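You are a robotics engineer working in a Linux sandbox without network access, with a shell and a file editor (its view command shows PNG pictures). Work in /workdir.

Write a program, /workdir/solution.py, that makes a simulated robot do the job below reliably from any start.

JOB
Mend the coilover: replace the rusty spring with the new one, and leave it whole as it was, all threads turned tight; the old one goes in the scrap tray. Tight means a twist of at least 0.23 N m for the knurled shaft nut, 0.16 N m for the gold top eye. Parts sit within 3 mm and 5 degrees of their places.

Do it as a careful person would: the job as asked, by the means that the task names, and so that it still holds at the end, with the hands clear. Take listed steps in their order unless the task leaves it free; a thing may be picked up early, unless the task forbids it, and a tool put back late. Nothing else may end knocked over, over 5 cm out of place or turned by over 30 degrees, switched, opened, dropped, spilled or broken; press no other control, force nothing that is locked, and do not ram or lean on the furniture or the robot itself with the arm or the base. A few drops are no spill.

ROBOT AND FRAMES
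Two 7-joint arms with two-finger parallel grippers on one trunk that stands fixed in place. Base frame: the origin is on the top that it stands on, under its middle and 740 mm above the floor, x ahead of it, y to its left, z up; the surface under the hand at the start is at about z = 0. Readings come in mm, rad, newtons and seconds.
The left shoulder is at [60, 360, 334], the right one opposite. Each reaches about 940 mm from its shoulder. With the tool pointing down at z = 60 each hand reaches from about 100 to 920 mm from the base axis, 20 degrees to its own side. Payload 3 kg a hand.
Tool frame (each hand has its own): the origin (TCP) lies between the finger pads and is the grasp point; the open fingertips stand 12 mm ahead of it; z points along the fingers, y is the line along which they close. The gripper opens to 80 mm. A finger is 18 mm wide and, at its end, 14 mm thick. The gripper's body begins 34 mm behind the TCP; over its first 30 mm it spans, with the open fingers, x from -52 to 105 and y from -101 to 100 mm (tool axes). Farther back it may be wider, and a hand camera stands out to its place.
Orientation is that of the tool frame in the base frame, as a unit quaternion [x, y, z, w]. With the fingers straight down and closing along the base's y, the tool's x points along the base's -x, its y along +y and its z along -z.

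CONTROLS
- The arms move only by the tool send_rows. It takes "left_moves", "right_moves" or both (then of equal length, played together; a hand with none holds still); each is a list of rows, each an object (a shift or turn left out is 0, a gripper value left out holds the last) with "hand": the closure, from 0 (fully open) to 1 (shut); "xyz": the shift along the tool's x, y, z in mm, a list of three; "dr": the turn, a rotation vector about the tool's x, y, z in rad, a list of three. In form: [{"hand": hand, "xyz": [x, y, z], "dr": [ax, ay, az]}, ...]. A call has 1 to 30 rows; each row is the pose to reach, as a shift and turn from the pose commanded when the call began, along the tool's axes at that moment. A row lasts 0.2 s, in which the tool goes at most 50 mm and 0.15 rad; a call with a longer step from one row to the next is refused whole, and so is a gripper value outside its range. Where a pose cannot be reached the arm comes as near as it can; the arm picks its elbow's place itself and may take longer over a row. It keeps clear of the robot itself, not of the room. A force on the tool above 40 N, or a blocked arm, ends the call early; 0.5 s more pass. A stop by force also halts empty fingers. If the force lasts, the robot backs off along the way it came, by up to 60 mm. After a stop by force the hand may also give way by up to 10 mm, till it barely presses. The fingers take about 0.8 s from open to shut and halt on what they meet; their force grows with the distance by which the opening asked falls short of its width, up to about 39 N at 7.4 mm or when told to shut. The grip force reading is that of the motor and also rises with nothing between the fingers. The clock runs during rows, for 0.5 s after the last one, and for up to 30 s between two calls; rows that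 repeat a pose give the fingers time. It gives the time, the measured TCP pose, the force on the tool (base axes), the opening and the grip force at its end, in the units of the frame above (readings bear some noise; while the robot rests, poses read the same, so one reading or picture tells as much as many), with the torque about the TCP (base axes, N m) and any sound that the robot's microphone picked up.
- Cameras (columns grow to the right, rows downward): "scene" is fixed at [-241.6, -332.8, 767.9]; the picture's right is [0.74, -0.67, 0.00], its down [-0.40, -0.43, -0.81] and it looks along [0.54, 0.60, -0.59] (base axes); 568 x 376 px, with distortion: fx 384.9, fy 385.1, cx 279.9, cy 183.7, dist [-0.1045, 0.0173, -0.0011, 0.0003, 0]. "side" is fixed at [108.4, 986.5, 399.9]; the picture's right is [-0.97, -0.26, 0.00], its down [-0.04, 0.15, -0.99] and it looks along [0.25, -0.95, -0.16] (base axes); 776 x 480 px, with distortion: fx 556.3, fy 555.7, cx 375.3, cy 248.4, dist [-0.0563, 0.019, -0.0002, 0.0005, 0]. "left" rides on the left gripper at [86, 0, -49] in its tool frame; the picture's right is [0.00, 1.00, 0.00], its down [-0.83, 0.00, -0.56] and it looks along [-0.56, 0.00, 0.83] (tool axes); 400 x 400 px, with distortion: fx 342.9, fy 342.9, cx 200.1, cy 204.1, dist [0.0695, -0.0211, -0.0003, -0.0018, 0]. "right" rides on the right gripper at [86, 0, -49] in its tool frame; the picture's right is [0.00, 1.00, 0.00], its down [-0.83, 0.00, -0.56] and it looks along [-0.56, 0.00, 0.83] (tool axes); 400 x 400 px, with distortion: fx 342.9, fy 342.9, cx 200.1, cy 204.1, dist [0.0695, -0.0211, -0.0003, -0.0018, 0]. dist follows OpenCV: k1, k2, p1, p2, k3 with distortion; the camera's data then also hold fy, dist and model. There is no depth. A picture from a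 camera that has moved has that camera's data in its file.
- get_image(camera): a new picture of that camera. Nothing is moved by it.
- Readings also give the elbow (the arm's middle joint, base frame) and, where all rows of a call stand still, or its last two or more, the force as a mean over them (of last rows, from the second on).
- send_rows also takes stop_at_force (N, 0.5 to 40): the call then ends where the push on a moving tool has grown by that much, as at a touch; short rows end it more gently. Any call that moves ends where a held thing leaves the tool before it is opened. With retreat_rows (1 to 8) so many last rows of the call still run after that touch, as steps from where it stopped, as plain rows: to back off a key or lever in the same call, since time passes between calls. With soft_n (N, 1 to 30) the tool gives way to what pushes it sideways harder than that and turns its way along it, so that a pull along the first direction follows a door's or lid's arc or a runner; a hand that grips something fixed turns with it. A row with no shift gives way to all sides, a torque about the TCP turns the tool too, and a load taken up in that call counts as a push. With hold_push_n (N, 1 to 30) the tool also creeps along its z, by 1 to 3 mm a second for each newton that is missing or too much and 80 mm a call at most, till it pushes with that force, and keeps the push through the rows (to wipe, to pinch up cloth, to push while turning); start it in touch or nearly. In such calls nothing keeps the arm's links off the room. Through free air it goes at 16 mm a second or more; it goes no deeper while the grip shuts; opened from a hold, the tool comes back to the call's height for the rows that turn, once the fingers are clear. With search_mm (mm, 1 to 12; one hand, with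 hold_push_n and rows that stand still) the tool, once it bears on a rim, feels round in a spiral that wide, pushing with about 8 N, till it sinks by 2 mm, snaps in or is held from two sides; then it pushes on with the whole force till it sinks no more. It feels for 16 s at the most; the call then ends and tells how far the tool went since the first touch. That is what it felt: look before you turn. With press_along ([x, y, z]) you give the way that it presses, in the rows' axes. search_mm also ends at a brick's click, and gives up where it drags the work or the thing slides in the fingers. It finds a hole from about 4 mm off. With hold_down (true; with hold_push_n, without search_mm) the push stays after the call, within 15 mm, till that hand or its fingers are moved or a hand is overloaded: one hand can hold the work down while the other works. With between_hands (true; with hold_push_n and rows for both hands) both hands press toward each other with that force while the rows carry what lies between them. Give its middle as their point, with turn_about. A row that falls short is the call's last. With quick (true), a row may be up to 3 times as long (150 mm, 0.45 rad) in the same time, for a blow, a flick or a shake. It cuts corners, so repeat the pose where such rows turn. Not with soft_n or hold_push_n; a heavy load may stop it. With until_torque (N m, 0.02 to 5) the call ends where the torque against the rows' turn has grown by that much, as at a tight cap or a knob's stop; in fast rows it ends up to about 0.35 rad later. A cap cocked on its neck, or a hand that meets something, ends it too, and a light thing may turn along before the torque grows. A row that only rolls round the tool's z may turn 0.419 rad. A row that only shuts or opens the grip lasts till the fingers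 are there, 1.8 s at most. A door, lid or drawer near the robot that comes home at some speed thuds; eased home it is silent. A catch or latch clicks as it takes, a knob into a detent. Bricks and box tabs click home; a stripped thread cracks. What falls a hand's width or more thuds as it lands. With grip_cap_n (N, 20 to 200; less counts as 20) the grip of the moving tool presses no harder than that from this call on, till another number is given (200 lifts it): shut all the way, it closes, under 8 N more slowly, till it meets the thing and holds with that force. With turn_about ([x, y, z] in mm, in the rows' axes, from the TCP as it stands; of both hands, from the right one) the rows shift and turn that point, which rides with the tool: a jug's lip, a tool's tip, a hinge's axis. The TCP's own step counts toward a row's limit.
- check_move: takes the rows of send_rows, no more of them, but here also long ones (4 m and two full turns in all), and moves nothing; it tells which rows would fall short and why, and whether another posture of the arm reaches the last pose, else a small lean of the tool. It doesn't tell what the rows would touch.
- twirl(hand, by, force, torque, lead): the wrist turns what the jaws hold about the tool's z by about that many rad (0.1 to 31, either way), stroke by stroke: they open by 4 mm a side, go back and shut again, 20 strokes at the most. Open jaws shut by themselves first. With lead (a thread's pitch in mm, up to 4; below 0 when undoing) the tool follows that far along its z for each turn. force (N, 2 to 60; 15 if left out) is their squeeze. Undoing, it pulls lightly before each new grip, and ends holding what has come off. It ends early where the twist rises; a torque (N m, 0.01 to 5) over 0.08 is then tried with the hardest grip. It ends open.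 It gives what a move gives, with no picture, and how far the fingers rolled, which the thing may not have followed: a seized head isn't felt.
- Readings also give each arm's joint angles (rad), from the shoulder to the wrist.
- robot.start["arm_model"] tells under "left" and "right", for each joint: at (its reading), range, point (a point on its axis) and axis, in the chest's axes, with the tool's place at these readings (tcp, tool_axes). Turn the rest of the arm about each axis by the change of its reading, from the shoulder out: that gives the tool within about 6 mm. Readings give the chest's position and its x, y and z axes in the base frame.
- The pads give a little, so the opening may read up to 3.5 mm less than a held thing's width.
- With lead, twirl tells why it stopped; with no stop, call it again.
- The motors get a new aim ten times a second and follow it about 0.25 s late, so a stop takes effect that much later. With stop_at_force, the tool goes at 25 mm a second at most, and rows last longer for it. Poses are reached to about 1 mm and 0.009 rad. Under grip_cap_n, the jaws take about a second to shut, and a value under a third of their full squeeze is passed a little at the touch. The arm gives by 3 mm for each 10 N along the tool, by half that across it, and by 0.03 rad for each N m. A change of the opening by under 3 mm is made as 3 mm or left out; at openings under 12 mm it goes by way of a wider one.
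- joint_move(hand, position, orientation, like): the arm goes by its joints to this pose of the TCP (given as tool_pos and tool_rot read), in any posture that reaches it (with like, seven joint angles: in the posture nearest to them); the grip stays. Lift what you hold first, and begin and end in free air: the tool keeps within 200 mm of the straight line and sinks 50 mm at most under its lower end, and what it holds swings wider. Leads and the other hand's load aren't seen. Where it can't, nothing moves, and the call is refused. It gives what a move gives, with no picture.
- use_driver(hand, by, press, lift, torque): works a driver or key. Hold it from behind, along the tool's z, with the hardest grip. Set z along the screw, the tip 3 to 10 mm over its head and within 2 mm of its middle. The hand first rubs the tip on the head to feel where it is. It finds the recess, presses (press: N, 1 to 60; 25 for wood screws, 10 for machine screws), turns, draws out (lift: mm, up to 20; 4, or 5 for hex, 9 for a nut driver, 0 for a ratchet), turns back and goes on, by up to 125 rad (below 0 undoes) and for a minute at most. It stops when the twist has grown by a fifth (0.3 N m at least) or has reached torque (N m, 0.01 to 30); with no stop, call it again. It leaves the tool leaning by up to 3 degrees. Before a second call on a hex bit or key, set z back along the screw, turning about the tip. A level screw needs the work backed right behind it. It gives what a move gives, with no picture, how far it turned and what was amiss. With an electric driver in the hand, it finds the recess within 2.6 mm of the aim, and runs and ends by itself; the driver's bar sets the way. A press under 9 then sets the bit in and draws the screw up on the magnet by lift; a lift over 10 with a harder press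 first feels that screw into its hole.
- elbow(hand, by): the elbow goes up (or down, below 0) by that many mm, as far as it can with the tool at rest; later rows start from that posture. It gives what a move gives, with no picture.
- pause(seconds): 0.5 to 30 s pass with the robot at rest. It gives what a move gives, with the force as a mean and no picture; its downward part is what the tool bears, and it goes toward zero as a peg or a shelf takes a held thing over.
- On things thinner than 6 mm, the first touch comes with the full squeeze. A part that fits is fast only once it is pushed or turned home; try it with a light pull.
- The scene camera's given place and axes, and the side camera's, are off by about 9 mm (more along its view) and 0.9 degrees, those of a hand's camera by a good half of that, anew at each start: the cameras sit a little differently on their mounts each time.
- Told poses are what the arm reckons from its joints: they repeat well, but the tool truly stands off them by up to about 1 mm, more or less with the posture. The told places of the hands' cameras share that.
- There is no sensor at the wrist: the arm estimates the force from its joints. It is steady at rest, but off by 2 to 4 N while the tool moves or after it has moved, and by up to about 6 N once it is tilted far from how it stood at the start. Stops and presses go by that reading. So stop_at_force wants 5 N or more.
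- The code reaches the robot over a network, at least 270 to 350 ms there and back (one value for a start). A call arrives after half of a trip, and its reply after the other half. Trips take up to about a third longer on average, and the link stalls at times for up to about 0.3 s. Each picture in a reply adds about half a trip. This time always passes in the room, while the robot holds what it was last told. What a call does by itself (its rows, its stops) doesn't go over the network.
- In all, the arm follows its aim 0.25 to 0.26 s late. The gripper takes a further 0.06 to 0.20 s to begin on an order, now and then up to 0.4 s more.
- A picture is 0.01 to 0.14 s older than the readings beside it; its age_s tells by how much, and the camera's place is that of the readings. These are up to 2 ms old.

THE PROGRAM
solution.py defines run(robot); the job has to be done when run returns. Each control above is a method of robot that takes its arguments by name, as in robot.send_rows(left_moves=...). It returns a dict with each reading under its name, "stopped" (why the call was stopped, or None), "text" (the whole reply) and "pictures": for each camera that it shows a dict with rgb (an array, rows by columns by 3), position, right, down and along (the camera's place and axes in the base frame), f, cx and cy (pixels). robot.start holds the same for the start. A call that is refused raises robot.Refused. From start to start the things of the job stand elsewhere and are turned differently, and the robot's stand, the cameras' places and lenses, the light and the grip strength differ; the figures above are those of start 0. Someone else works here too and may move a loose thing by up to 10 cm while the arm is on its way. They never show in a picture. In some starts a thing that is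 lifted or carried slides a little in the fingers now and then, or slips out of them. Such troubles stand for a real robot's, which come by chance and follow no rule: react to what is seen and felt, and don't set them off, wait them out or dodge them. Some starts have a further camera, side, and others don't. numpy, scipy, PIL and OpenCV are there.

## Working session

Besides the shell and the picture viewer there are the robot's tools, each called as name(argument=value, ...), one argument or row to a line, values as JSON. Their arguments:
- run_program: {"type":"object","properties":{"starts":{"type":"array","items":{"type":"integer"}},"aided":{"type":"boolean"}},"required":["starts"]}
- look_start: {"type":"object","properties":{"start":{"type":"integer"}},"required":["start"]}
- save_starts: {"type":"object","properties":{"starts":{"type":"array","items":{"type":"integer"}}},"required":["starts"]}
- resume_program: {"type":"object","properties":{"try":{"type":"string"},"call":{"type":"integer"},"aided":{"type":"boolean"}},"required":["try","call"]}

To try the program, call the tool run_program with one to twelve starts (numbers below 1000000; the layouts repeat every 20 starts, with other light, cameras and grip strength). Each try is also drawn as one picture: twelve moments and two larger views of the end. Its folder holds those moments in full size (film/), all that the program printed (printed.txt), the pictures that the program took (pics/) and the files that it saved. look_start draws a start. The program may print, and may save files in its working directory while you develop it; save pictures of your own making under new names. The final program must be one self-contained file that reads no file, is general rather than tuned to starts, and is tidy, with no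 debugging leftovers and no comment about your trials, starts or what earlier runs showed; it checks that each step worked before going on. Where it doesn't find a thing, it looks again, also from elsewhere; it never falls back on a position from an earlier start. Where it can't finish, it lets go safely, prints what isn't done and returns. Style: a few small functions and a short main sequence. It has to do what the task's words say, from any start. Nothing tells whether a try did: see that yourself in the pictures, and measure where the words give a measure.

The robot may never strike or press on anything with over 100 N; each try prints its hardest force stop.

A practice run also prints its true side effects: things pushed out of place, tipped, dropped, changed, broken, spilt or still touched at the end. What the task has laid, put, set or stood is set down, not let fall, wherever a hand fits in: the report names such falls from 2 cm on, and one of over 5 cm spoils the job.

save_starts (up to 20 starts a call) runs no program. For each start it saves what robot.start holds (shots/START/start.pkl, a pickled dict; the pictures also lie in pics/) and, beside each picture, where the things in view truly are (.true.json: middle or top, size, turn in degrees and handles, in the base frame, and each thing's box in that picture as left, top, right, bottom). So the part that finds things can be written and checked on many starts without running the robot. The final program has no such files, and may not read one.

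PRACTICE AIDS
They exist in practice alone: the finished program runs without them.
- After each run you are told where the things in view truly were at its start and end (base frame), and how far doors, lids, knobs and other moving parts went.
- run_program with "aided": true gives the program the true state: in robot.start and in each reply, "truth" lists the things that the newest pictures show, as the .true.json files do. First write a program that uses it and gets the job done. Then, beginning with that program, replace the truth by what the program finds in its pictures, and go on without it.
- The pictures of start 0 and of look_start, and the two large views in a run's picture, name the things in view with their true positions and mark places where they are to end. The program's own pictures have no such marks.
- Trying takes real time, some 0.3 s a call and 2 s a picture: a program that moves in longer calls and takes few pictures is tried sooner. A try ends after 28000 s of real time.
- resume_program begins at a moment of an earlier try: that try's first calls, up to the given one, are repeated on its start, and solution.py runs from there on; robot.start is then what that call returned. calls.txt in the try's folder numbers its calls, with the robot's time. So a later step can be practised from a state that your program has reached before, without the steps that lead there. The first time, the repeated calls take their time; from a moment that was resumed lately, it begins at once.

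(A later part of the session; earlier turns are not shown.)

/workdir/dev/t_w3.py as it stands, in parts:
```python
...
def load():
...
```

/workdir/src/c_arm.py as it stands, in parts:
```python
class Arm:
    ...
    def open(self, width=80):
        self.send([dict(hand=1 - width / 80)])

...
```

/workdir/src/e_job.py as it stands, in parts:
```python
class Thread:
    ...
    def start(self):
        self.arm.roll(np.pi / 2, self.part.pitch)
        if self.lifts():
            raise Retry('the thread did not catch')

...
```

```bash
cd /workdir && cat src/e_job.py; cat build.sh; cat dev/log.py
```

```text
class Thread:
    """The right hand's work on the nut or the eye, in half turns about the damper's axis."""

    def __init__(self, arm, bench, part):
        self.arm, self.bench, self.part = arm, bench, part

    def feel_axis(self):
        """Jaws that shut on a fixed part draw the hand to its middle, which corrects the axis as seen."""
        across = self.arm.rot[:, 1] * (1 - UP)
        self.bench.axis = self.bench.axis + 0.6 * across * (across @ (self.arm.pos - self.bench.axis))

    def regrip(self, yaw, undone):
        """Takes a new hold on the part, which is undone by that many rad."""
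        arm, part = self.arm, self.part
        arm.open(opening_for(part) - 8)
        arm.roll(np.radians((heading_of(arm.rot[:, 0]) - 90) % 360 + 90 - yaw))
        lift = part.pitch * np.clip(undone / (2 * np.pi), 0, part.turns)
        arm.move(self.bench.damper_spot(part) + (part.height / 2 + part.hold + lift) * UP, frame(yaw))
        arm.close()
        if not arm.holding:
            raise Retry('it has come off the shaft')

    def lifts(self):
        """Pulls lightly on what is held: whether it comes along."""
        before = self.arm.pos[2]
        self.arm.send([dict(xyz=[0, 0, -5])])
        if self.arm.pos[2] > before + 2.8:
            return True
        self.arm.send([dict(xyz=[0, 0, 5])])
        return False

    def undo(self):
        self.feel_axis()
        self.arm.roll(-np.pi / 2, self.part.pitch)
        for stroke in range(2 * self.part.turns + 10):
            if self.lifts():
                return
            self.regrip(180, (stroke + 0.5) * np.pi)
            self.feel_axis()
            self.arm.roll(-np.pi, self.part.pitch)
        raise GiveUp(f'the {self.part.name} does not come off')

    def start(self):
        self.arm.roll(np.pi / 2, self.part.pitch)
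        if self.lifts():
            raise Retry('the thread did not catch')

    def run_down(self):
        """Turns the started part to just short of its seat."""
        undone = (self.part.turns - 0.25) * 2 * np.pi
        while undone > 0.41:
            self.regrip(360, undone)
            angle = min(np.pi, undone - 0.4)
            if self.arm.roll(angle, self.part.pitch, until_torque=0.7):
                raise Retry('the thread binds before its end')
            undone -= angle

    def tighten(self):
        """Turns on in small steps, until the part stands and pries the jaws open with twist to spare."""
        arm, widths, twists = self.arm, [], []
        for _ in range(36):
            arm.roll(0.07)
            widths.append(arm.width)
            twists.append(arm.read('moment')[2])
            pried = widths[-1] - min(widths)
            if pried > self.part.pry and np.ptp(twists) > self.part.twist + 0.15:
                return
            if pried > 4:
                break
        raise Retry('it does not come tight')


class Job:
    """The steps of the repair."""

    def __init__(self, robot):
        self.right, self.left = Arm(robot, 'right'), Arm(robot, 'left')
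        self.arm, self.bench = self.right, None
        self.tight, self.seen, self.setbacks = set(), set(), 0

    def use(self, arm):
        """Sends the other arm out of the way."""
        (self.left if arm is self.right else self.right).rest()
        self.arm = arm

    def overviews(self):
        """Sets of pictures of the whole table from high above, each from other places."""
        for x in (280, 350, 220, 315):
            self.use(self.right)
            views = []
            for y in (-230, 0, 230):
                self.right.reach(np.array([x, y, 480.]), frame(180, 22))
                views.append(self.right.view())
            yield views

    def sight(self, *searches):
        """The poses of things that stand on the table, from the first overview that shows them all."""
        for views in self.overviews():
            fits = [fit_fixture(views, *search) for search in searches]
            if min(map(score_of, fits)) > FAIR_FIT:
                return [fit.pose for fit in fits]
        raise GiveUp('the things of the job are not all in sight')

    def survey(self):
        """Finds damper, tray, leaflet and new spring, and plans where to work."""
        plate, = self.sight(PLATE)
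        axis = self.calibrate(plate.middle)
        tray, leaflet, spring = self.sight(TRAY, LEAFLET, SPARE)
        self.bench = Bench(self.right, self.left, axis, tray, leaflet)
        self.bench.poses[NEW] = spring
        self.right.fixtures = self.left.fixtures = self.bench.fixtures()
        self.bench.plan_tower()

    def calibrate(self, axis):
        """Looks at the perch from all round: that gives the error of the camera's mount, and the damper's axis."""
        def misses(guess):
            for view in views:
                view.mount(guess[:6])
            errors = [view.local(np.r_[guess[6:], height]) - point for view, point in zip(views, seen)]
            across_sight = [error - 0.95 * point * (error @ point) / (point @ point) for error, point in zip(errors, seen)]
            return np.r_[np.ravel(across_sight), guess[:3] / 15, guess[3:6] / 0.03]

        arm, views, shape, height = self.right, [], shape_of(PERCH), PERCH.level + PERCH.height / 2
        for yaw, x, y, z in ((180, 0, 45, 340), (180, 0, 0, 270), (360, 0, 0, 270), (360, 0, -45, 340),
                             (270, -25, -35, 285), (270, -25, 35, 285), (270, 20, 0, 270), (270, 0, 0, 270)):
            arm.reach(axis + z * UP - frame(yaw) @ [x, y, 0], frame(yaw))
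            views.append(arm.view())
        for span in ((24, 24, 9), (3, 3, 3)):
            starts = [best_of([view], shape, lattice(axis + height * UP, span, 3), np.eye(3), 2) for view in views]
            seen = [view.local(refine([view], shape, start.pose, (1.5, 1.5, 2), (0, 0, 0)).pose.middle)
                    for view, start in zip(views, starts)]
            best = least_squares(misses, np.r_[np.zeros(6), axis[:2]], loss='soft_l1', f_scale=0.4).x
            residue, axis = np.median(abs(misses(best))), np.r_[best[6:], 0]
        if residue > 1:
            raise GiveUp('the top of the coilover cannot be made out')
        arm.camera_error = best[:6]
        return axis

    def look(self, part, guess, goal):
        """Takes two close pictures, far apart, of where the part is guessed to be; after a setback from elsewhere."""
        ways = list(islice(self.bench.viewpoints(part, guess, goal), 20))
        if not ways:
            return None
        cameras = np.array([pos + rot @ CAMERA for pos, rot in ways])
        first = 7 * self.setbacks % len(ways)
        self.use(self.right)
        views = []
        for index in (first, np.linalg.norm(cameras - cameras[first], axis=1).argmax()):
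            self.right.reach(*ways[index])
            views.append(self.right.view())
        fit = locate(views, part, guess, self.bench)
        return fit.pose if fit.score > GOOD_FIT else None

    def guesses(self, part):
        """Where the part was last known to be, and then wherever something like it shows on the table."""
        yield self.bench.poses[part]
        self.seen.clear()
        for views in self.overviews():
            for fit in distinct(resting_fits(views, part, self.bench, lattice(TABLE, ROLLING_SPAN, 6)), 3, 45):
                yield fit.pose

    def find(self, part, goal):
        for guess in self.guesses(part):
            for _ in range(3):
                pose = self.look(part, guess, goal)
                if not pose:
                    break
                if np.linalg.norm(pose.middle - guess.middle) < 15:
                    self.bench.poses[part] = pose
                    return pose
                guess = pose
        raise GiveUp(f'the {part.name} cannot be found')

    def arrived(self, part, pose, goal):
        bench = self.bench
        if goal == 'damper':
            miss = pose.middle - set_down(part, bench.damper_spot(part), pose.rot).middle
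            return upright(pose) and np.linalg.norm(miss) < 3.5 and (not part.pitch or part in self.tight)
        if goal == 'tower':
            return bench.on_tower(part, pose)
        if goal == 'table':
            return level(pose) and bench.is_free(part, pose.middle, bench.posts(part), -8)
        if apart(pose.middle, bench.tray.middle) < 70:
            bench.tray, = self.sight(TRAY)
        return bench.in_tray(part, pose)

    def bring(self, part, goal):
        """Gets the part to the 'damper', the 'tower', the 'tray' or the 'table', and sees it there."""
        below = TOWER[part][0] if part in TOWER and goal in ('tower', 'damper') else None
        for _ in range(30):
            try:
                pose = self.find(part, goal)
                if self.arrived(part, pose, goal):
                    self.setbacks = 0
                    return self.seen.add(part)
                if below and below not in self.seen and apart(pose.middle, self.bench.tower) > 40:
                    self.bring(below, 'tower')
                elif not self.advance(part, pose, goal):
                    self.free(part)
            except Retry as trouble:
                print(f'{part.name}: {trouble}')
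                self.seen.clear()
                self.setbacks += 1
                self.let_go()
        raise GiveUp(f'the {part.name} did not get to the {goal}')

    def advance(self, part, pose, goal, *gaps):
        """Makes the next carry towards the goal; tells whether there was one to make."""
        carry = self.bench.plan(part, pose, goal, *gaps)
        if carry:
            self.carry(part, pose, carry)
        return bool(carry)

    def set_aside(self, part, *gaps):
        return self.advance(part, self.find(part, 'table'), 'table', *gaps)

    def free(self, part):
        """Gets out a part that is hemmed in: by moving its neighbours, or else by easing the fingers in beside it."""
        self.seen.clear()
        if not (any(self.set_aside(other) and self.set_aside(part) for other in self.bench.neighbours(part))
                or self.set_aside(part, [-7]) or self.set_aside(part, [-14])):
            self.right.shunned, self.left.shunned = [], []
            raise Retry('there is no way to take it from where it lies')

    def carry(self, part, pose, carry):
        """Takes the part and sets it down; if that cannot be done, it goes back to where it was."""
        bench, arm = self.bench, carry.arm
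        if bench.on_damper(pose) and part not in TOWER:
            pose = Pose(np.r_[bench.axis[:2], pose.middle[2]], pose.rot)
        elif bench.on_damper(pose) and part is COUPLER and not bench.side_error.any():
            bench.side_error = (pose.middle - bench.axis) * (1 - UP)
        self.use(arm)
        self.pick(part, pose, carry.rot)
        pos, end = put_point(part, pose, carry)
        threading = part.pitch and bench.on_damper(end) and not upside_down(end)
        try:
            self.put(part, end, pos, carry.put_rot)
            if threading:
                Thread(arm, bench, part).start()
        except Retry:
            if arm.holding:
                self.put(part, pose, grasp_point(part, pose, carry.rot), carry.rot)
                if threading and part is NUT and self.setbacks % 2:  # its ends look alike, but only one takes the thread
                    bench.poses[part] = Pose(pose.middle, pose.rot * [1, -1, -1])
            elif apart(arm.pos, end.middle) < apart(arm.pos, pose.middle):
                bench.poses[part] = end
            raise
        bench.poses[part] = set_down(part, carry.spot, levelled(part, end.rot, 60))
        if threading:
            Thread(arm, bench, part).run_down()
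            Thread(arm, bench, part).tighten()
            self.tight.add(part)
        arm.open(opening_for(part))

    def pick(self, part, pose, rot):
        """Grips the part and lifts it clear, off its thread and the shaft if it is on the damper."""
        arm, grasp = self.arm, grasp_point(part, pose, rot)
        arm.open(opening_for(part))
        arm.reach(grasp, rot, max(70, SHAFT_TOP - grasp[2]) if self.setbacks else 70)
        if not arm.lower(grasp[2] + 2, 0.5):
            arm.fail(grasp, rot, 'something is in the way of the fingers')
        arm.close()
        width = width_of(part, pose, rot)
        least = width if level(pose) and part is not EYE else min(width, 14)  # it may turn a narrower side to the jaws
        if not least - 5.5 < arm.width < width + 3.5:
            arm.fail(grasp, rot, 'the fingers did not get it squarely')
        self.tight.discard(part)
        if self.bench.on_damper(pose):
            if part.pitch and not upside_down(pose):
                Thread(arm, self.bench, part).undo()
            arm.move(np.r_[arm.pos[:2], grasp[2] + SHAFT_TOP + 16 + part.height / 2 - pose.middle[2]], step=6)
        elif part is MAIN and clearance([(*place(pose, [0, 0, -40]), 15)], arm.fixtures) < 0:  # partly under the leaflet
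            arm.move(arm.pos + 45 * pose.rot[:, 2] + 4 * UP, step=6)

    def put(self, part, end, pos, rot):
        """Brings the held part down on its place, over the shaft if that is on the damper."""
        arm, mounting = self.arm, self.bench.on_damper(end)
        hang = pos[2] - end.middle[2] + extent(part, end.rot, -UP)
        height = max(TRAVEL_HEIGHT, SHAFT_TOP + 20 + hang)
        arm.rise(height)
        arm.reach(pos, rot, SHAFT_TOP + 12 + hang - pos[2] if mounting else 30, height)
        if not arm.holding:
            raise Retry('it slipped out of the fingers')
        seated = max(pos[2] + mounting * part.pitch * part.turns, lowest(rot, CORNERS) + 1)
        if (not arm.lower(seated, 2.5) or part is NUT) and mounting and part.bore:
            arm.send([{}] * 3, hold_push_n=8, search_mm=5, press_along=list(arm.rot.T @ -UP))
            arm.lower(seated, 2.5)
        if arm.pos[2] > seated + 7:
            raise Retry('it does not go down to its place')

    def let_go(self):
        """Sets down whatever the hand still holds, and draws the hand up."""
        with suppress(Retry):
            if self.arm.holding:
                self.arm.lower(0, 0)
        self.arm.open()
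        self.arm.send([dict(xyz=list(self.arm.rot.T @ (rise * UP))) for rise in (15, 30, 45, 60)])


def run(robot):
    job = Job(robot)
    try:
        job.survey()
        for part in (NEW, EYE, NUT, PERCH, WASHER, SEAT):
            job.bring(part, 'table')
        for part in (MAIN, COUPLER, RUSTY):
            job.bring(part, 'tower')
        job.bring(RUSTY, 'tray')
        for part in (NEW, COUPLER, MAIN, SEAT, WASHER, PERCH, NUT, EYE):
            job.bring(part, 'damper')
        print('The coilover is mended.')
    except GiveUp as reason:
        print(f'Not done: {reason}.')
    job.let_go()
#!/bin/bash
cd /workdir; cat src/*.py "$@" > solution.py; python3 -m py_compile solution.py

import json, os, sys, pickle, time, traceback
np.set_printoptions(precision=1, suppress=True, linewidth=200)
_out = sys.stdout; sys.stdout = open('log.txt', 'w', buffering=1)
TRUTH = {}; TAG = ['survey']; JOB = []
def dump(d):
    with open('looks.pkl', 'ab') as f: pickle.dump(d, f)
def _view(arm):
    r = arm.robot.get_image(camera=arm.side)
    T = {t['name']: t for t in r.get('truth', [])}; TRUTH.update(T)
    pic = dict(r['pictures'][arm.side]); pic['rgb'] = cv2.imencode('.png', pic['rgb'])[1]
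    b = JOB[0].bench if JOB else None
    st = b and dict(axis=b.axis, side_error=b.side_error, tray=tuple(b.tray), leaflet=tuple(b.leaflet), tower=b.tower, tower_side=b.tower_side, damper_side=b.damper_side, side_room=b.side_room, poses={p.name: tuple(q) for p, q in b.poses.items()})
    dump(dict(tag=TAG[0], guess=TAG[1:], pic=pic, truth=T, pos=arm.pos, rot=arm.rot, side=arm.side, err=arm.camera_error, clock=arm.reply['clock'], bench=st))
    return View(r['pictures'][arm.side], arm.camera_error)
Arm.view = _view
def desc(rot): return '%d/%d' % (round(np.degrees(np.arctan2(-rot[0, 1], rot[1, 1])) + 180) % 360, round(np.degrees(np.arctan2(rot[2, 0], -rot[2, 2]))))
def short(part): return part.name.split()[-1] if 'spring' != part.name.split()[-1] else part.name.split()[-2]
def _st(a): return 't%d %s%s %s w%.1f F%s' % (a.reply['clock'], a.side[0], desc(a.rot), a.pos, a.width, a.read('wrist_force'))
def _dev(a):
    q = a.postures(a.pos, a.rot)
    if not q: return 'noIK'
    P, Q = a.skeleton(a.read('joint angles'))[2], a.skeleton(q[1])[2]
    return 'dev %d %d' % (np.linalg.norm(P[5] - Q[5]), np.linalg.norm(P[3] - Q[3]))
def _tru(arm, part): return [(t['centre'], t['yaw'], t['tilt']) for t in arm.reply.get('truth', []) if t['name'] == part.name]
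def _wrap(cls, name, show):
    f = getattr(cls, name)
    def g(self, *a, **k):
        try: r = f(self, *a, **k)
        except GiveUp as e:
            show(self, a, 'RAISED %s' % e); raise
        show(self, a, r); return r
    setattr(cls, name, g)
_init = Job.__init__
def init(self, robot): _init(self, robot); JOB.append(self)
Job.__init__ = init
_look = Job.look
def look(self, part, guess, goal):
    TRUTH.pop(part.name, None); TAG[:] = ['look ' + part.name, tuple(guess)]
    try: return _look(self, part, guess, goal)
    finally: TAG[:] = ['search ' + part.name]
Job.look = look
_locate = locate
def locate(views, part, guess, bench):
    fit = _locate(views, part, guess, bench); t = TRUTH.get(part.name); p = fit.pose
    tilt = tilt_of(p.rot[:, 2]); tilt = min(tilt, 180 - tilt) if part is NUT else tilt; err = p.middle - t['centre'] if t else None
    tt = t and (t['tilt'] if part in (EYE, PERCH, SEAT) else min(t['tilt'], 180 - t['tilt']))
    bad = fit.score > GOOD_FIT and (t and (abs(err).max() > 3 or abs(tilt - tt) > 8)) or t and fit.score <= GOOD_FIT
    print('look', short(part), 't%d' % JOB[0].arm.reply['clock'], JOB[0].arm.side[0] + desc(JOB[0].arm.rot), '%.2f' % fit.score, p.middle, 'tilt %d' % tilt, 'err', err, t and 'tt %d' % t['tilt'],
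          'dh %d' % ((heading_of(p.rot[:, 0]) - t['yaw'] + 90) % 180 - 90) if t and part is EYE else '', 'BAD' if bad else '')
    return fit
_wrap(Bench, 'plan', lambda b, a, r: print('  plan', short(a[0]), a[2], a[3:], r if r is None or isinstance(r, str) else f'{r.arm.side[0]}{desc(r.rot)} > {r.spot} {desc(r.put_rot)}'))
for _n in ('pick', 'put'):
    _wrap(Job, _n, lambda j, a, r, n=_n: print('  ', n, r or '', _st(j.arm), _tru(j.arm, a[0]), _dev(j.arm)))
for _n in ('undo', 'start', 'run_down', 'tighten'):
    _wrap(Thread, _n, lambda j, a, r, n=_n: print('  ', n, r or '', _st(j.arm), 'M', round(j.arm.read('moment')[2], 2), _tru(j.arm, j.part), 'axis', j.bench.axis[:2]))
_send = Arm.send
def send(self, rows, **o):
    try: return _send(self, rows, **o)
    finally:
        st = self.reply['stopped']; snd = [l[:90] for l in self.reply['text'].split('\n') if 'sound' in l or 'heard' in l]
        if snd or (st and 'as much as was asked' not in st): print('      STOP t%d' % self.reply['clock'], self.pos, (st or '')[:110], snd)
Arm.send = send
_fail = Arm.fail
def fail(self, pos, rot, *why):
    if not why: print('      FAIL', pos, desc(rot), 'at', _st(self), self.read('joint angles'), str(sys.exc_info()[1])[:200])
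    _fail(self, pos, rot, *why)
Arm.fail = fail
_roll = Arm.roll
def roll(self, angle, *a, **k):
    r = _roll(self, angle, *a, **k)
    if angle == 0.07: print('%s:%.1f:%.2f' % (desc(self.rot)[:-2], self.width, self.read('moment')[2]), end=' ')
    return r
Arm.roll = roll
_survey = Job.survey
def survey(self):
    _survey(self); b = self.bench; g = lambda n, k='centre': np.array(TRUTH.get(n, {}).get(k, [0, 0])[:2])
    print('survey t%d' % self.arm.reply['clock'], b.axis[:2], 'err', b.axis[:2] - g('gold top eye'), 'tray', b.tray.middle[:2] - g('scrap tray'), 'new', b.poses[NEW].middle[:2] - g('new spring'), 'leaf', place(b.leaflet, [96, 0, 0])[:2] - g('leaflet'), 'side', desc(b.damper_side), 'tower', b.tower[:2], desc(b.tower_side), 'cam', self.right.camera_error[:3], np.degrees(self.right.camera_error[3:]))
Job.survey = survey
_run = run
def run(robot):
    try: _run(robot)
    except Exception:
        traceback.print_exc(file=sys.stdout); print('CRASH', traceback.format_exc()[-200:], file=_out)
    L = open('log.txt').read(); print('cpu %d' % time.process_time(), 'slips', L.count('left the tool'), 'BAD', L.count('BAD'), 'FAIL', L.count('FAIL'), L.strip().split('\n')[-1][:100], file=_out)
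_jm = Arm.joint_move
def jm(self, pos, rot, joints):
    clear = self.sweeps_clear(self.read('joint angles'), joints); ok = _jm(self, pos, rot, joints)
    if not ok or self.reply['stopped']: print('      JOINT', self.side[0], 'clear', clear, pos, desc(rot), 'from', desc(self.rot), (self.reply['stopped'] or '')[:80])
    return ok
Arm.joint_move = jm
```

```bash
cd /workdir && for d in runs/043_* runs/044_* runs/041_* ; do [ -f $d/log.txt ] && grep -a ' tighten' $d/log.txt | python3 -c "
import sys,re
out=[]
for l in sys.stdin:
    steps=re.findall(r'(\d+):([\d.]+):(-?[\d.]+)',l)
    t=re.search(r'\[\((.*?)\)\]',l)
    out.append('%s n=%d w %s->%s %s %s'%('RAISED' if 'RAISED' in l else '',len(steps),steps[0][1],steps[-1][1],steps[-1][0],t and t.group(1).split('],')[1]))
print('$d'[5:], ' | '.join(out))
"; done; cat dev/sub.py; cat dev/t_plan.py
```

```text
043_start260  n=8 w 28.8->29.7 261  -52.0, 0 |  n=10 w 13.8->15.9 254  -92.0, 0
043_start261  n=11 w 29.0->29.9 250  -99.0, 0 |  n=10 w 13.7->15.8 254  -92.0, 0
043_start262  n=10 w 29.0->30.0 253  -96.0, 0 |  n=10 w 13.7->15.8 254  -93.0, 0
043_start263  n=10 w 29.0->29.9 253  -96.0, 0 |  n=9 w 13.7->15.1 258  -91.0, 0
043_start266  n=14 w 30.2->30.0 237  -111.0, 0 | RAISED n=36 w 0.0->0.0 148  -169.0, 99 |  n=9 w 13.7->15.3 258  -92.0, 0
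043_start268  n=10 w 28.9->30.0 253  -97.0, 0 |  n=9 w 13.7->15.6 258  -90.0, 0
043_start269  n=10 w 29.0->29.9 253  -96.0, 0 |  n=10 w 13.7->15.7 254  -93.0, 0
043_start272  n=11 w 29.1->30.2 249  -25.0, 0 |  n=10 w 13.8->15.9 254  -92.0, 0
043_start273  n=11 w 29.0->30.0 249  -100.0, 0 |  n=10 w 13.9->15.8 254  87.0, 0
043_start274  n=10 w 28.9->30.0 253  -96.0, 0 |  n=9 w 13.7->15.2 258  88.0, 0
043_start276  n=11 w 29.0->30.0 249  -97.0, 0 |  n=10 w 13.9->15.5 254  -94.0, 0
043_start279  n=8 w 29.0->29.9 261  -89.0, 0 |  n=9 w 13.6->15.2 258  -91.0, 0
044_start280  n=12 w 29.1->30.1 245  -105.0, 0 |  n=9 w 13.6->15.2 258  -91.0, 0
044_start283  n=10 w 28.9->29.9 253  -96.0, 0 |  n=9 w 13.6->15.0 258  -92.0, 0
044_start284  n=11 w 29.1->30.0 249  -98.0, 0 |  n=10 w 13.8->15.6 254  -93.0, 0
044_start285  n=10 w 28.9->29.9 253  -96.0, 0 |  n=9 w 13.6->15.0 258  -92.0, 0
044_start286 
044_start287  n=10 w 29.0->30.0 253  -96.0, 0 |  n=9 w 13.7->15.1 258  -91.0, 0
044_start290  n=12 w 29.0->29.9 245  -104.0, 0 |  n=10 w 13.8->15.8 254  -93.0, 0
044_start291  n=19 w 29.0->29.8 217  -97.0, 0 |  n=9 w 13.8->15.2 258  -91.0, 0
044_start294  n=13 w 29.1->30.0 241  -108.0, 0 |  n=9 w 13.7->15.2 258  -91.0, 0
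044_start295  n=11 w 29.0->29.9 249  -101.0, 0 |  n=9 w 13.6->15.2 258  -92.0, 0
044_start297  n=10 w 28.9->29.7 254  -97.0, 0 |  n=10 w 13.8->15.9 254  -92.0, 0
044_start298  n=11 w 29.1->30.2 249  -95.0, 0 |  n=21 w 13.8->15.9 210  -137.0, 0
041_start223  n=10 w 29.0->29.8 253  -96.0, 0 |  n=9 w 13.6->15.2 258  -91.0, 0
041_start232  n=10 w 29.0->29.9 253  -97.0, 0 |  n=9 w 13.7->15.0 258  -92.0, 0
041_start233  n=11 w 29.2->30.3 249  -96.0, 0 |  n=9 w 13.6->15.3 258  -92.0, 0
041_start234 
041_start235 
041_start236  n=15 w 29.0->30.0 233  -116.0, 0 |  n=9 w 13.6->15.2 257  -91.0, 0
def sub(f, a, b, n=1):
    s = open(f).read(); assert s.count(a) >= 1, (f, a); open(f, 'w').write(s.replace(a, b) if n == 0 else s.replace(a, b, n))
def between(f, a, b, new):
    s = open(f).read(); i = s.index(a); j = s.index(b, i) if b else len(s); open(f, 'w').write(s[:i] + new + s[j:])
A, B, C, D, J = ('/workdir/src/%s.py' % n for n in ('a_parts', 'b_view', 'c_arm', 'd_bench', 'e_job'))
from tv import *
np.set_printoptions(precision=0)
class Rb: pass
START = pickle.load(open('/workdir/shots/0/start.pkl', 'rb'))
def make(ax, tray, tyaw, leaf, lyaw, new):
    r = Rb(); r.start = START; h = attitude(lyaw + 90)
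    R, L = Arm(r, 'right'), Arm(r, 'left'); b = Bench(R, L, np.r_[ax, 0], Pose(np.r_[tray, 0], attitude(tyaw)), Pose(np.r_[leaf, 0] - 86 * h[:, 0], h))
    b.poses[NEW] = Pose(np.r_[new, 13], np.eye(3)); R.fixtures = L.fixtures = b.fixtures()
    return b, R, L
LEAF = {0: ([600, 330], -90), 1: ([510, 125], -80), 6: ([570, 300], -90), 9: ([544, 363], -83), 18: ([642, 110], -99)}
def bench(i):
    if i >= 20:
        g = np.random.default_rng(i); ax = np.array([g.choice([218, 268, 318, 368], p=[.1, .25, .25, .4]), g.choice([-30, 20, 70, 120, 170, 220], p=[.1, .15, .35, .2, .12, .08])], float)
        while True:
            a, d = np.radians(g.uniform(70, 200)), g.choice([g.uniform(92, 180), g.uniform(92, 310)]); new = ax + d * np.array([np.cos(a), np.sin(a)])
            leaf, ly = ax + (g.uniform(165, 290), g.uniform(55, 295)), g.uniform(-104, -76); tray = ax + (g.uniform(-60, 200), g.uniform(-360, -184))
            out = make(ax, tray, g.uniform(-125, -50), leaf, ly, new); b = out[0]
            if 620 < leaf[0] + 96 + 210 * abs(np.cos(np.radians(ly))) and clearance([(*new, 0, 26)], b.posts(NEW)) > 12 and apart(tray, (60, -360)) > 215 and tray[1] > -300 and new[0] > 60: return out
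    T = layout(i); lf = T.get('leaflet') or dict(centre=LEAF[i][0], yaw=LEAF[i][1])
    return make(np.array(T['gold top eye']['centre'][:2]), T['scrap']['top'][:2], T['scrap']['yaw'], lf['centre'][:2], lf['yaw'], T['new spring']['centre'][:2])
def desc(rot): return '%d/%d' % (round(np.degrees(np.arctan2(-rot[0, 1], rot[1, 1])) + 180) % 360, round(np.degrees(np.arctan2(rot[2, 0], -rot[2, 2]))))
def sim(b, R, L, p, goal):
    out = ''
    for k in range(6):
        pose = b.poses[p]; po = b.posts(p)
        if {'table': lambda: level(pose) and b.is_free(p, pose.middle, po, -8), 'tower': lambda: b.on_tower(p, pose), 'tray': lambda: b.in_tray(p, pose), 'damper': lambda: b.on_damper(pose) and upright(pose)}[goal](): return out
        c = b.plan(p, pose, goal)
        if not c: raise GiveUp('none for %s %s' % (p.name, goal))
        pos, end = put_point(p, pose, c)
        b.poses[p] = set_down(p, c.spot, levelled(p, end.rot, 60)); out += f' {c.arm.side[0]}{desc(c.rot)}>{desc(c.put_rot)}'
    return out + ' LOOP'
STEPS = [(p, 'table') for p in (NEW, EYE, NUT, PERCH, WASHER, SEAT)] + [(p, 'tower') for p in (MAIN, COUPLER, RUSTY)] + [(RUSTY, 'tray')] + [(p, 'damper') for p in (NEW, COUPLER, MAIN, SEAT, WASHER, PERCH, NUT, EYE)]
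def work(i):
    t = time.time(); b, R, L = bench(i)
    try:
        b.plan_tower(); out = [sim(b, R, L, p, g) for p, g in STEPS]
        return f'{i} {b.axis[:2]} {desc(b.damper_side)[:-3]} tower {b.tower[:2]} {desc(b.tower_side)[:-3]} | {out[0]} | {out[9]} | {out[10].rsplit(" ", 1)[0]} | carries {"".join(out).count(">")} %.0fs' % (time.time() - t)
    except GiveUp as e: return f'{i} {b.axis[:2]} {e}'
if __name__ == '__main__':
    from multiprocessing import Pool
    with Pool(2) as p:
        for o in p.imap(work, range(int(sys.argv[1]), int(sys.argv[2]))): print(o, flush=True)
```

```bash
cd /workdir && grep -a -h 'FAIL' runs/043_*/log.txt runs/044_*/log.txt | cut -c1-190; python3 - <<'E'
import pickle
s=pickle.load(open('shots/0/start.pkl','rb'))
print(s['arm_model']['right']['range'], s['arm_model']['left']['range'])
E
grep -a -v '^   [pu]' runs/044_start286/log.txt | cut -c1-200 | sed -n '1,400p' | grep -a -n -i -E 'slip|plan|FAIL|no way|JOINT' | tail -60 | cut -c1-170
```

```text
      FAIL [313.1 329.9 479.8] 180/20 at t910 r180/21 [297.8 284.5 479.2] w73.5 F[-1.2  1.  -1.4] [1.  0.8 0.3 0.5 0.1 2.  1.3] None
      FAIL [ 560. -180.  360.] 45/50 at t1010 l180/0 [399.6 359.3 454.1] w50.0 F[-2.3 -0.1 -1.8] [ 0.  -0.7  0.   2.4 -0.   1.4  0. ] None
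      FAIL [353.2 266.  479.8] 210/20 at t65 r196/21 [318.5 249.3 480.4] w79.9 F[-1.8 -1.1  1.4] [ 0.9  0.8  0.5  0.5 -0.   2.1  1. ] None
      FAIL [313.1 418.3 208. ] 45/35 at t784 r45/35 [314.1 418.4 250.2] w73.0 F[-1.2 -2.5 -2.7] [ 1.4  0.7 -0.1  1.4 -0.4  0.5 -2.3] None
      FAIL [181.3 356.3  90. ] 150/50 at t1347 r150/50 [180.9 356.5 247.1] w73.4 F[ 1.8 -4.4 -1. ] [1.1 0.6 0.1 1.6 1.  1.  1.2] None
      FAIL [181.6 356.4  90. ] 150/50 at t1443 r150/50 [181.8 356.7 245.5] w73.0 F[ 1.2 -3.5  0.5] [1.1 0.6 0.1 1.6 1.  1.  1.2] None
      FAIL [181.5 356.2  90. ] 150/50 at t1540 r150/50 [181.8 356.4 246.5] w73.0 F[-0.4 -4.8 -0.5] [1.1 0.6 0.1 1.6 0.9 1.  1.2] None
      FAIL [181.6 356.4  90. ] 150/50 at t1637 r150/50 [181.6 356.4 246. ] w73.0 F[ 0.4 -3.9 -0.5] [1.1 0.6 0.2 1.6 0.9 1.  1.2] None
      FAIL [181.5 356.5  90. ] 150/50 at t1732 r150/50 [182.1 356.9 247.3] w73.0 F[ 1.6 -3.6 -1.1] [1.2 0.6 0.1 1.6 1.  1.  1.2] None
      FAIL [181.3 356.2  90. ] 150/50 at t1829 r150/50 [181.2 356.9 247.2] w73.0 F[ 0.8 -4.2 -1.7] [1.1 0.6 0.2 1.6 0.9 1.  1.2] None
      FAIL [181.5 356.2  90. ] 150/50 at t1926 r150/50 [181.6 356.5 246.1] w73.0 F[ 0.2 -3.8 -2.7] [1.1 0.6 0.2 1.6 0.9 1.  1.2] None
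      FAIL [181.4 356.2  90. ] 150/50 at t2024 r150/50 [181.2 356.3 247.3] w73.0 F[ 1.1 -5.2 -2.8] [1.1 0.6 0.2 1.6 0.9 1.  1.2] None
      FAIL [300.  398.4  90.1] 45/35 at t68 r45/35 [300.1 398.6 280.3] w79.9 F[-1.4  1.   0.6] [ 1.4  0.6 -0.1  1.5 -0.5  0.5 -2.3] None
      FAIL [306.1 331.1 479.5] 165/20 at t63 r169/21 [299.5 302.9 479.2] w80.0 F[0.5 1.4 0.5] [1.  0.9 0.4 0.4 0.1 1.9 1.5] None
      FAIL [316.2  11.3 121.5] 90/72 at t1029 r89/71 [319.1   3.6 118.7] w78.1 F[-0.5 -1.   0.8] [ 0.7  0.2 -0.   2.7  2.2  1.1  0.2] None
[[-2.86234, 2.86234], [-1.72788, 1.72788], [-2.86234, 2.86234], [0.10472, 3.03687], [-2.86234, 2.86234], [-0.57596, 3.12414], [-3.64774, 2.07694]] [[-2.86234, 2.86234], [-1.72788, 1.72788], [-2.86234, 2.86234], [0.10472, 3.03687], [-2.86234, 2.86234], [-0.57596, 3.12414], [-3.64774, 2.07694]]
42:yellow main spring: it slipped out of the fingers
45:  plan main tower () r202/-15 > [ 540 -220    0] 270/75
47:  plan main tower () r270/0 > [180. 160.   0.] 270/0
50:  plan coupler tower () r90/72 > [179.3 160.5  76. ] 90/72
53:  plan rusty tower () r90/72 > [179.1 161.2  88. ] 90/72
55:rusty spring: it slipped out of the fingers
59:  plan rusty tower () r90/72 > [179.  161.3  88. ] 90/72
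62:  plan rusty tray () r270/0 > [273.8 -94.    4. ] 225/0
65:  plan new damper () None
67:  plan new table ([-7],) r150/50 > [ 440 -200    0] 120/50
68:      FAIL [181.3 356.3  90. ] 150/50 at t1347 r150/50 [180.9 356.5 247.1] w73.4 F[ 1.8 -4.4 -1. ] [1.1 0.6 0.1 1.6 1.  1.  1.2] None
73:  plan new damper () None
75:  plan new table ([-7],) None
77:  plan new table ([-14],) None
78:new spring: there is no way to take it from where it lies
82:  plan new damper () None
84:  plan new table ([-7],) r150/50 > [ 440 -200    0] 120/50
85:      FAIL [181.6 356.4  90. ] 150/50 at t1443 r150/50 [181.8 356.7 245.5] w73.0 F[ 1.2 -3.5  0.5] [1.1 0.6 0.1 1.6 1.  1.  1.2] None
90:  plan new damper () None
92:  plan new table ([-7],) None
94:  plan new table ([-14],) None
95:new spring: there is no way to take it from where it lies
99:  plan new damper () None
101:  plan new table ([-7],) r150/50 > [ 440 -200    0] 120/50
102:      FAIL [181.5 356.2  90. ] 150/50 at t1540 r150/50 [181.8 356.4 246.5] w73.0 F[-0.4 -4.8 -0.5] [1.1 0.6 0.1 1.6 0.9 1.  1.2] None
107:  plan new damper () None
109:  plan new table ([-7],) None
111:  plan new table ([-14],) None
112:new spring: there is no way to take it from where it lies
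116:  plan new damper () None
118:  plan new table ([-7],) r150/50 > [ 440 -200    0] 120/50
119:      FAIL [181.6 356.4  90. ] 150/50 at t1637 r150/50 [181.6 356.4 246. ] w73.0 F[ 0.4 -3.9 -0.5] [1.1 0.6 0.2 1.6 0.9 1.  1.2] None
124:  plan new damper () None
126:  plan new table ([-7],) None
128:  plan new table ([-14],) None
129:new spring: there is no way to take it from where it lies
133:  plan new damper () None
135:  plan new table ([-7],) r150/50 > [ 440 -200    0] 120/50
136:      FAIL [181.5 356.5  90. ] 150/50 at t1732 r150/50 [182.1 356.9 247.3] w73.0 F[ 1.6 -3.6 -1.1] [1.2 0.6 0.1 1.6 1.  1.  1.2] None
141:  plan new damper () None
143:  plan new table ([-7],) None
145:  plan new table ([-14],) None
146:new spring: there is no way to take it from where it lies
150:  plan new damper () None
152:  plan new table ([-7],) r150/50 > [ 440 -200    0] 120/50
153:      FAIL [181.3 356.2  90. ] 150/50 at t1829 r150/50 [181.2 356.9 247.2] w73.0 F[ 0.8 -4.2 -1.7] [1.1 0.6 0.2 1.6 0.9 1.  1.2] None
158:  plan new damper () None
160:  plan new table ([-7],) None
162:  plan new table ([-14],) None
163:new spring: there is no way to take it from where it lies
167:  plan new damper () None
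169:  plan new table ([-7],) r150/50 > [ 440 -200    0] 120/50
170:      FAIL [181.5 356.2  90. ] 150/50 at t1926 r150/50 [181.6 356.5 246.1] w73.0 F[ 0.2 -3.8 -2.7] [1.1 0.6 0.2 1.6 0.9 1.  1.2] None
175:  plan new damper () None
177:  plan new table ([-7],) None
179:  plan new table ([-14],) None
180:new spring: there is no way to take it from where it lies
184:  plan new damper () None
186:  plan new table ([-7],) r150/50 > [ 440 -200    0] 120/50
187:      FAIL [181.4 356.2  90. ] 150/50 at t2024 r150/50 [181.2 356.3 247.3] w73.0 F[ 1.1 -5.2 -2.8] [1.1 0.6 0.2 1.6 0.9 1.  1.2] None
```

```bash
cd /workdir && grep -a -n -i -E 'look new|plan new|survey|pick.*new|put' runs/044_start286/log.txt | cut -c1-190 | sed -n '1,30p'; sed -n '1,12p' runs/044_start286/log.txt | cut -c1-200; ls runs/044_start286; cat dev/t_drop.py | head -50
```

```text
1:survey t52 [316.8 169.4] err [-1.2 -0.6] tray [2.8 3. ] new [ 2.2 -0.1] leaf [6.6 0. ] side 90/72 tower [180 160] 90/72 cam [-2.2 -3.   2.2] [-1.8  0.1  0.5]
2:look new t71 r15/0 0.64 [291.5 331.   13. ] tilt 0 err [-1.5 -1.   0. ] tt 0  
7:   put  t207 r330/0 [380.5  20.7  27.2] w13.7 F[ 0.1 -3.4 -1.7] [([380.0, 21.0, 20.0], -29.0, 0)] dev 6 11
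13:   put  t401 r300/0 [459.9 -39.4  13.5] w29.0 F[-1.1 -2.  -0.2] [([460.0, -39.0, 5.0], -60.0, 0)] dev 4 8
18:   put  t462 r210/0 [ 399.5 -118.2   14.1] w51.1 F[ 2.4 -1.5 -0.2] [([399.0, -119.0, 6.0], -150.0, 0)] dev 24 31
23:   put  t522 r240/0 [539.2 -38.9  14.7] w40.8 F[-1.2 -4.3  3.7] [([539.0, -40.0, 4.0], -115.0, 0)] dev 18 44
28:   put  t585 r240/0 [ 501.7 -120.1   17.4] w52.9 F[ 2.5 -1.7  3.1] [([502.0, -120.0, 6.0], -120.0, 0)] dev 23 44
34:   put RAISED it slipped out of the fingers t638 r90/72 [180.5 155.  298.4] w0.0 F[-0.8 -5.7 -1.6] [([324.0, 447.0, 42.0], 57.0, 121)] dev 0 2
41:   put  t716 l270/-55 [198.9 259.8  70.9] w50.4 F[-0.9 -1.4  0.8] [([315.0, 418.0, 40.0], 178.0, 180)] dev 0 3
50:look new t851 r255/0 0.32 [196.5 351.8  29. ] tilt 67 err [12.5 -5.2 16. ] tt 0  BAD
51:look new t866 r0/0 0.51 [183.5 356.4  13. ] tilt 0 err [-0.5 -0.6  0. ] tt 0  
52:look new t873 r300/0 0.54 [181.5 356.3  13. ] tilt 0 err [-2.5 -0.7  0. ] tt 0  
53:  plan new table () None
57:   put  t924 r270/20 [ 420.4 -218.    73.5] w51.4 F[-0.6 -4.4 -4.5] [([420.0, -219.0, 40.0], -10.0, 179)] dev 0 1
62:   put RAISED it slipped out of the fingers t963 r270/0 [ 417.8 -218.6  222.6] w8.8 F[-0.4 -1.9 -0.4] [([527.0, -178.0, 26.0], 115.0, 90)] dev 8 27
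68:   put  t1056 r270/75 [ 539.5 -216.8   73.1] w50.8 F[ 0.2 -3.2  0.6] [([539.0, -223.0, 41.0], 165.0, 3)] dev 1 4
72:   put  t1112 r270/0 [180.4 159.5  72.4] w50.8 F[ 1.8 -3.9 -2.1] [([181.0, 161.0, 40.0], 164.0, 0)] dev 27 71
77:   put  t1162 r90/72 [179.9 157.9  88.6] w54.8 F[-1.4 -4.5 -0.6] [([180.0, 162.0, 84.0], -90.0, 0)] dev 0 1
89:   put  t1243 r90/72 [179.2 157.3 113. ] w49.0 F[ 0.  -4.2  1.2] [([179.0, 163.0, 101.0], -89.0, 0)] noIK
94:   put  t1292 r225/0 [274.7 -93.2  24.2] w49.4 F[ 1.1 -3.  -0.8] [([276.0, -93.0, 17.0], -135.0, 0)] dev 3 2
96:look new t1329 r330/0 0.54 [181.8 356.1  13. ] tilt 0 err [-2.2 -0.9  0. ] tt 0  
97:  plan new damper () None
98:look new t1335 r330/0 0.54 [181.3 356.3  13. ] tilt 0 err [-2.7 -0.7  0. ] tt 0  
99:  plan new table ([-7],) r150/50 > [ 440 -200    0] 120/50
103:look new t1358 r300/0 0.51 [181.8 356.6  13. ] tilt 0 err [-2.2 -0.4  0. ] tt 0  
105:look new t1382 r330/0 0.53 [181.4 356.4  13. ] tilt 0 err [-2.6 -0.6  0. ] tt 0  
106:  plan new damper () None
107:look new t1388 r330/0 0.53 [181.8 356.2  13. ] tilt 0 err [-2.2 -0.8  0. ] tt 0  
108:  plan new table ([-7],) None
109:look new t1394 r330/0 0.55 [181.6 356.4  13. ] tilt 0 err [-2.4 -0.6  0. ] tt 0  
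survey t52 [316.8 169.4] err [-1.2 -0.6] tray [2.8 3. ] new [ 2.2 -0.1] leaf [6.6 0. ] side 90/72 tower [180 160] 90/72 cam [-2.2 -3.   2.2] [-1.8  0.1  0.5]
look new t71 r15/0 0.64 [291.5 331.   13. ] tilt 0 err [-1.5 -1.   0. ] tt 0  
look eye t89 r0/0 0.62 [316.8 169.8 223. ] tilt 0 err [-1.2 -0.2  0. ] tt 0 dh 0 
  plan eye table () r270/0 > [380  20   0] 330/0
   undo  t198 r1/0 [316.8 169.5 240.7] w13.7 F[ 0.7 -1.2 -1.2] M 0.11 [([316.0, 170.0, 233.0], 1.0, 1)] axis [317.4 169.9]
   pick  t199 r1/0 [317.2 169.9 252.1] w13.7 F[ 0.6 -2.3 -1.1] [([316.0, 170.0, 244.0], 1.0, 1)] dev 3 13
   put  t207 r330/0 [380.5  20.7  27.2] w13.7 F[ 0.1 -3.4 -1.7] [([380.0, 21.0, 20.0], -29.0, 0)] dev 6 11
look eye t225 r120/0 0.49 [378.2  20.5  20. ] tilt 0 err [-1.8 -0.5  0. ] tt 0 dh -4 
look nut t240 r0/0 0.81 [316.3 169.6 197. ] tilt 0 err [-1.7 -0.4  0. ] tt 0  
  plan nut table () r270/0 > [460 -40   0] 300/0
   undo  t391 r0/0 [317.9 169.4 219.7] w29.0 F[-1.1 -1.5 -0.9] M 0.01 [([318.0, 170.0, 211.0], 1.0, 1)] axis [317.6 169.9]
   pick  t392 r0/0 [317.8 169.7 237.8] w29.0 F[-1.  -1.7 -1.7] [([318.0, 170.0, 229.0], 1.0, 1)] dev 2 8
calls.txt
film
film.png
log.txt
looks.pkl
pics
printed.txt
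solution.py
from t_plan import *
import copy
rng = np.random.default_rng(int(sys.argv[1])); N = 0; bad = 0
for i in [int(a) for a in sys.argv[2:]]:
    b, R, L = bench(i); b.plan_tower()
    for p, g in STEPS:
        if rng.random() < 0.35:
            saved = dict(b.poses); src = b.poses[p].middle
            rs = rests(p); rot = rs[rng.integers(len(rs))] if rng.random() < (0.7 if p.height > 20 else 0) else rs[rng.integers(1 + (p in (PERCH, SEAT)))]
            while True:
                c = (src if rng.random() < .5 else b.axis) + np.r_[rng.normal(size=2) * 70, 0]; spot = b.surface(p, c[None])[0]
                po = b.posts(p); pose = set_down(p, spot, rot)
                if spot[2] < 10 and clearance([(*spot[:2], 9, p.radius * 0.9 if level(pose) else np.hypot(p.radius, p.height / 2) * .75)], po[po[:, 3] > 10]) > -p.radius * 0.0 and clearance([(*spot[:2], 0, p.radius)], po[po[:, 3] > 10]) > 0: break
            b.poses[p] = pose; t = time.time(); N += 1
            try: o = sim(b, R, L, p, g)
            except GiveUp as e: o = ' GIVEUP'
            bad += 'LOOP' in o or 'GIVE' in o
            print(i, p.name.split()[-1][:5], p.colour, g, pose.middle - b.axis, 'tilt %d' % tilt_of(rot[:, 2]), o, '%.0fs' % (time.time() - t), flush=True)
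            b.poses = saved
        sim(b, R, L, p, g)
print(N, 'bad', bad)
```

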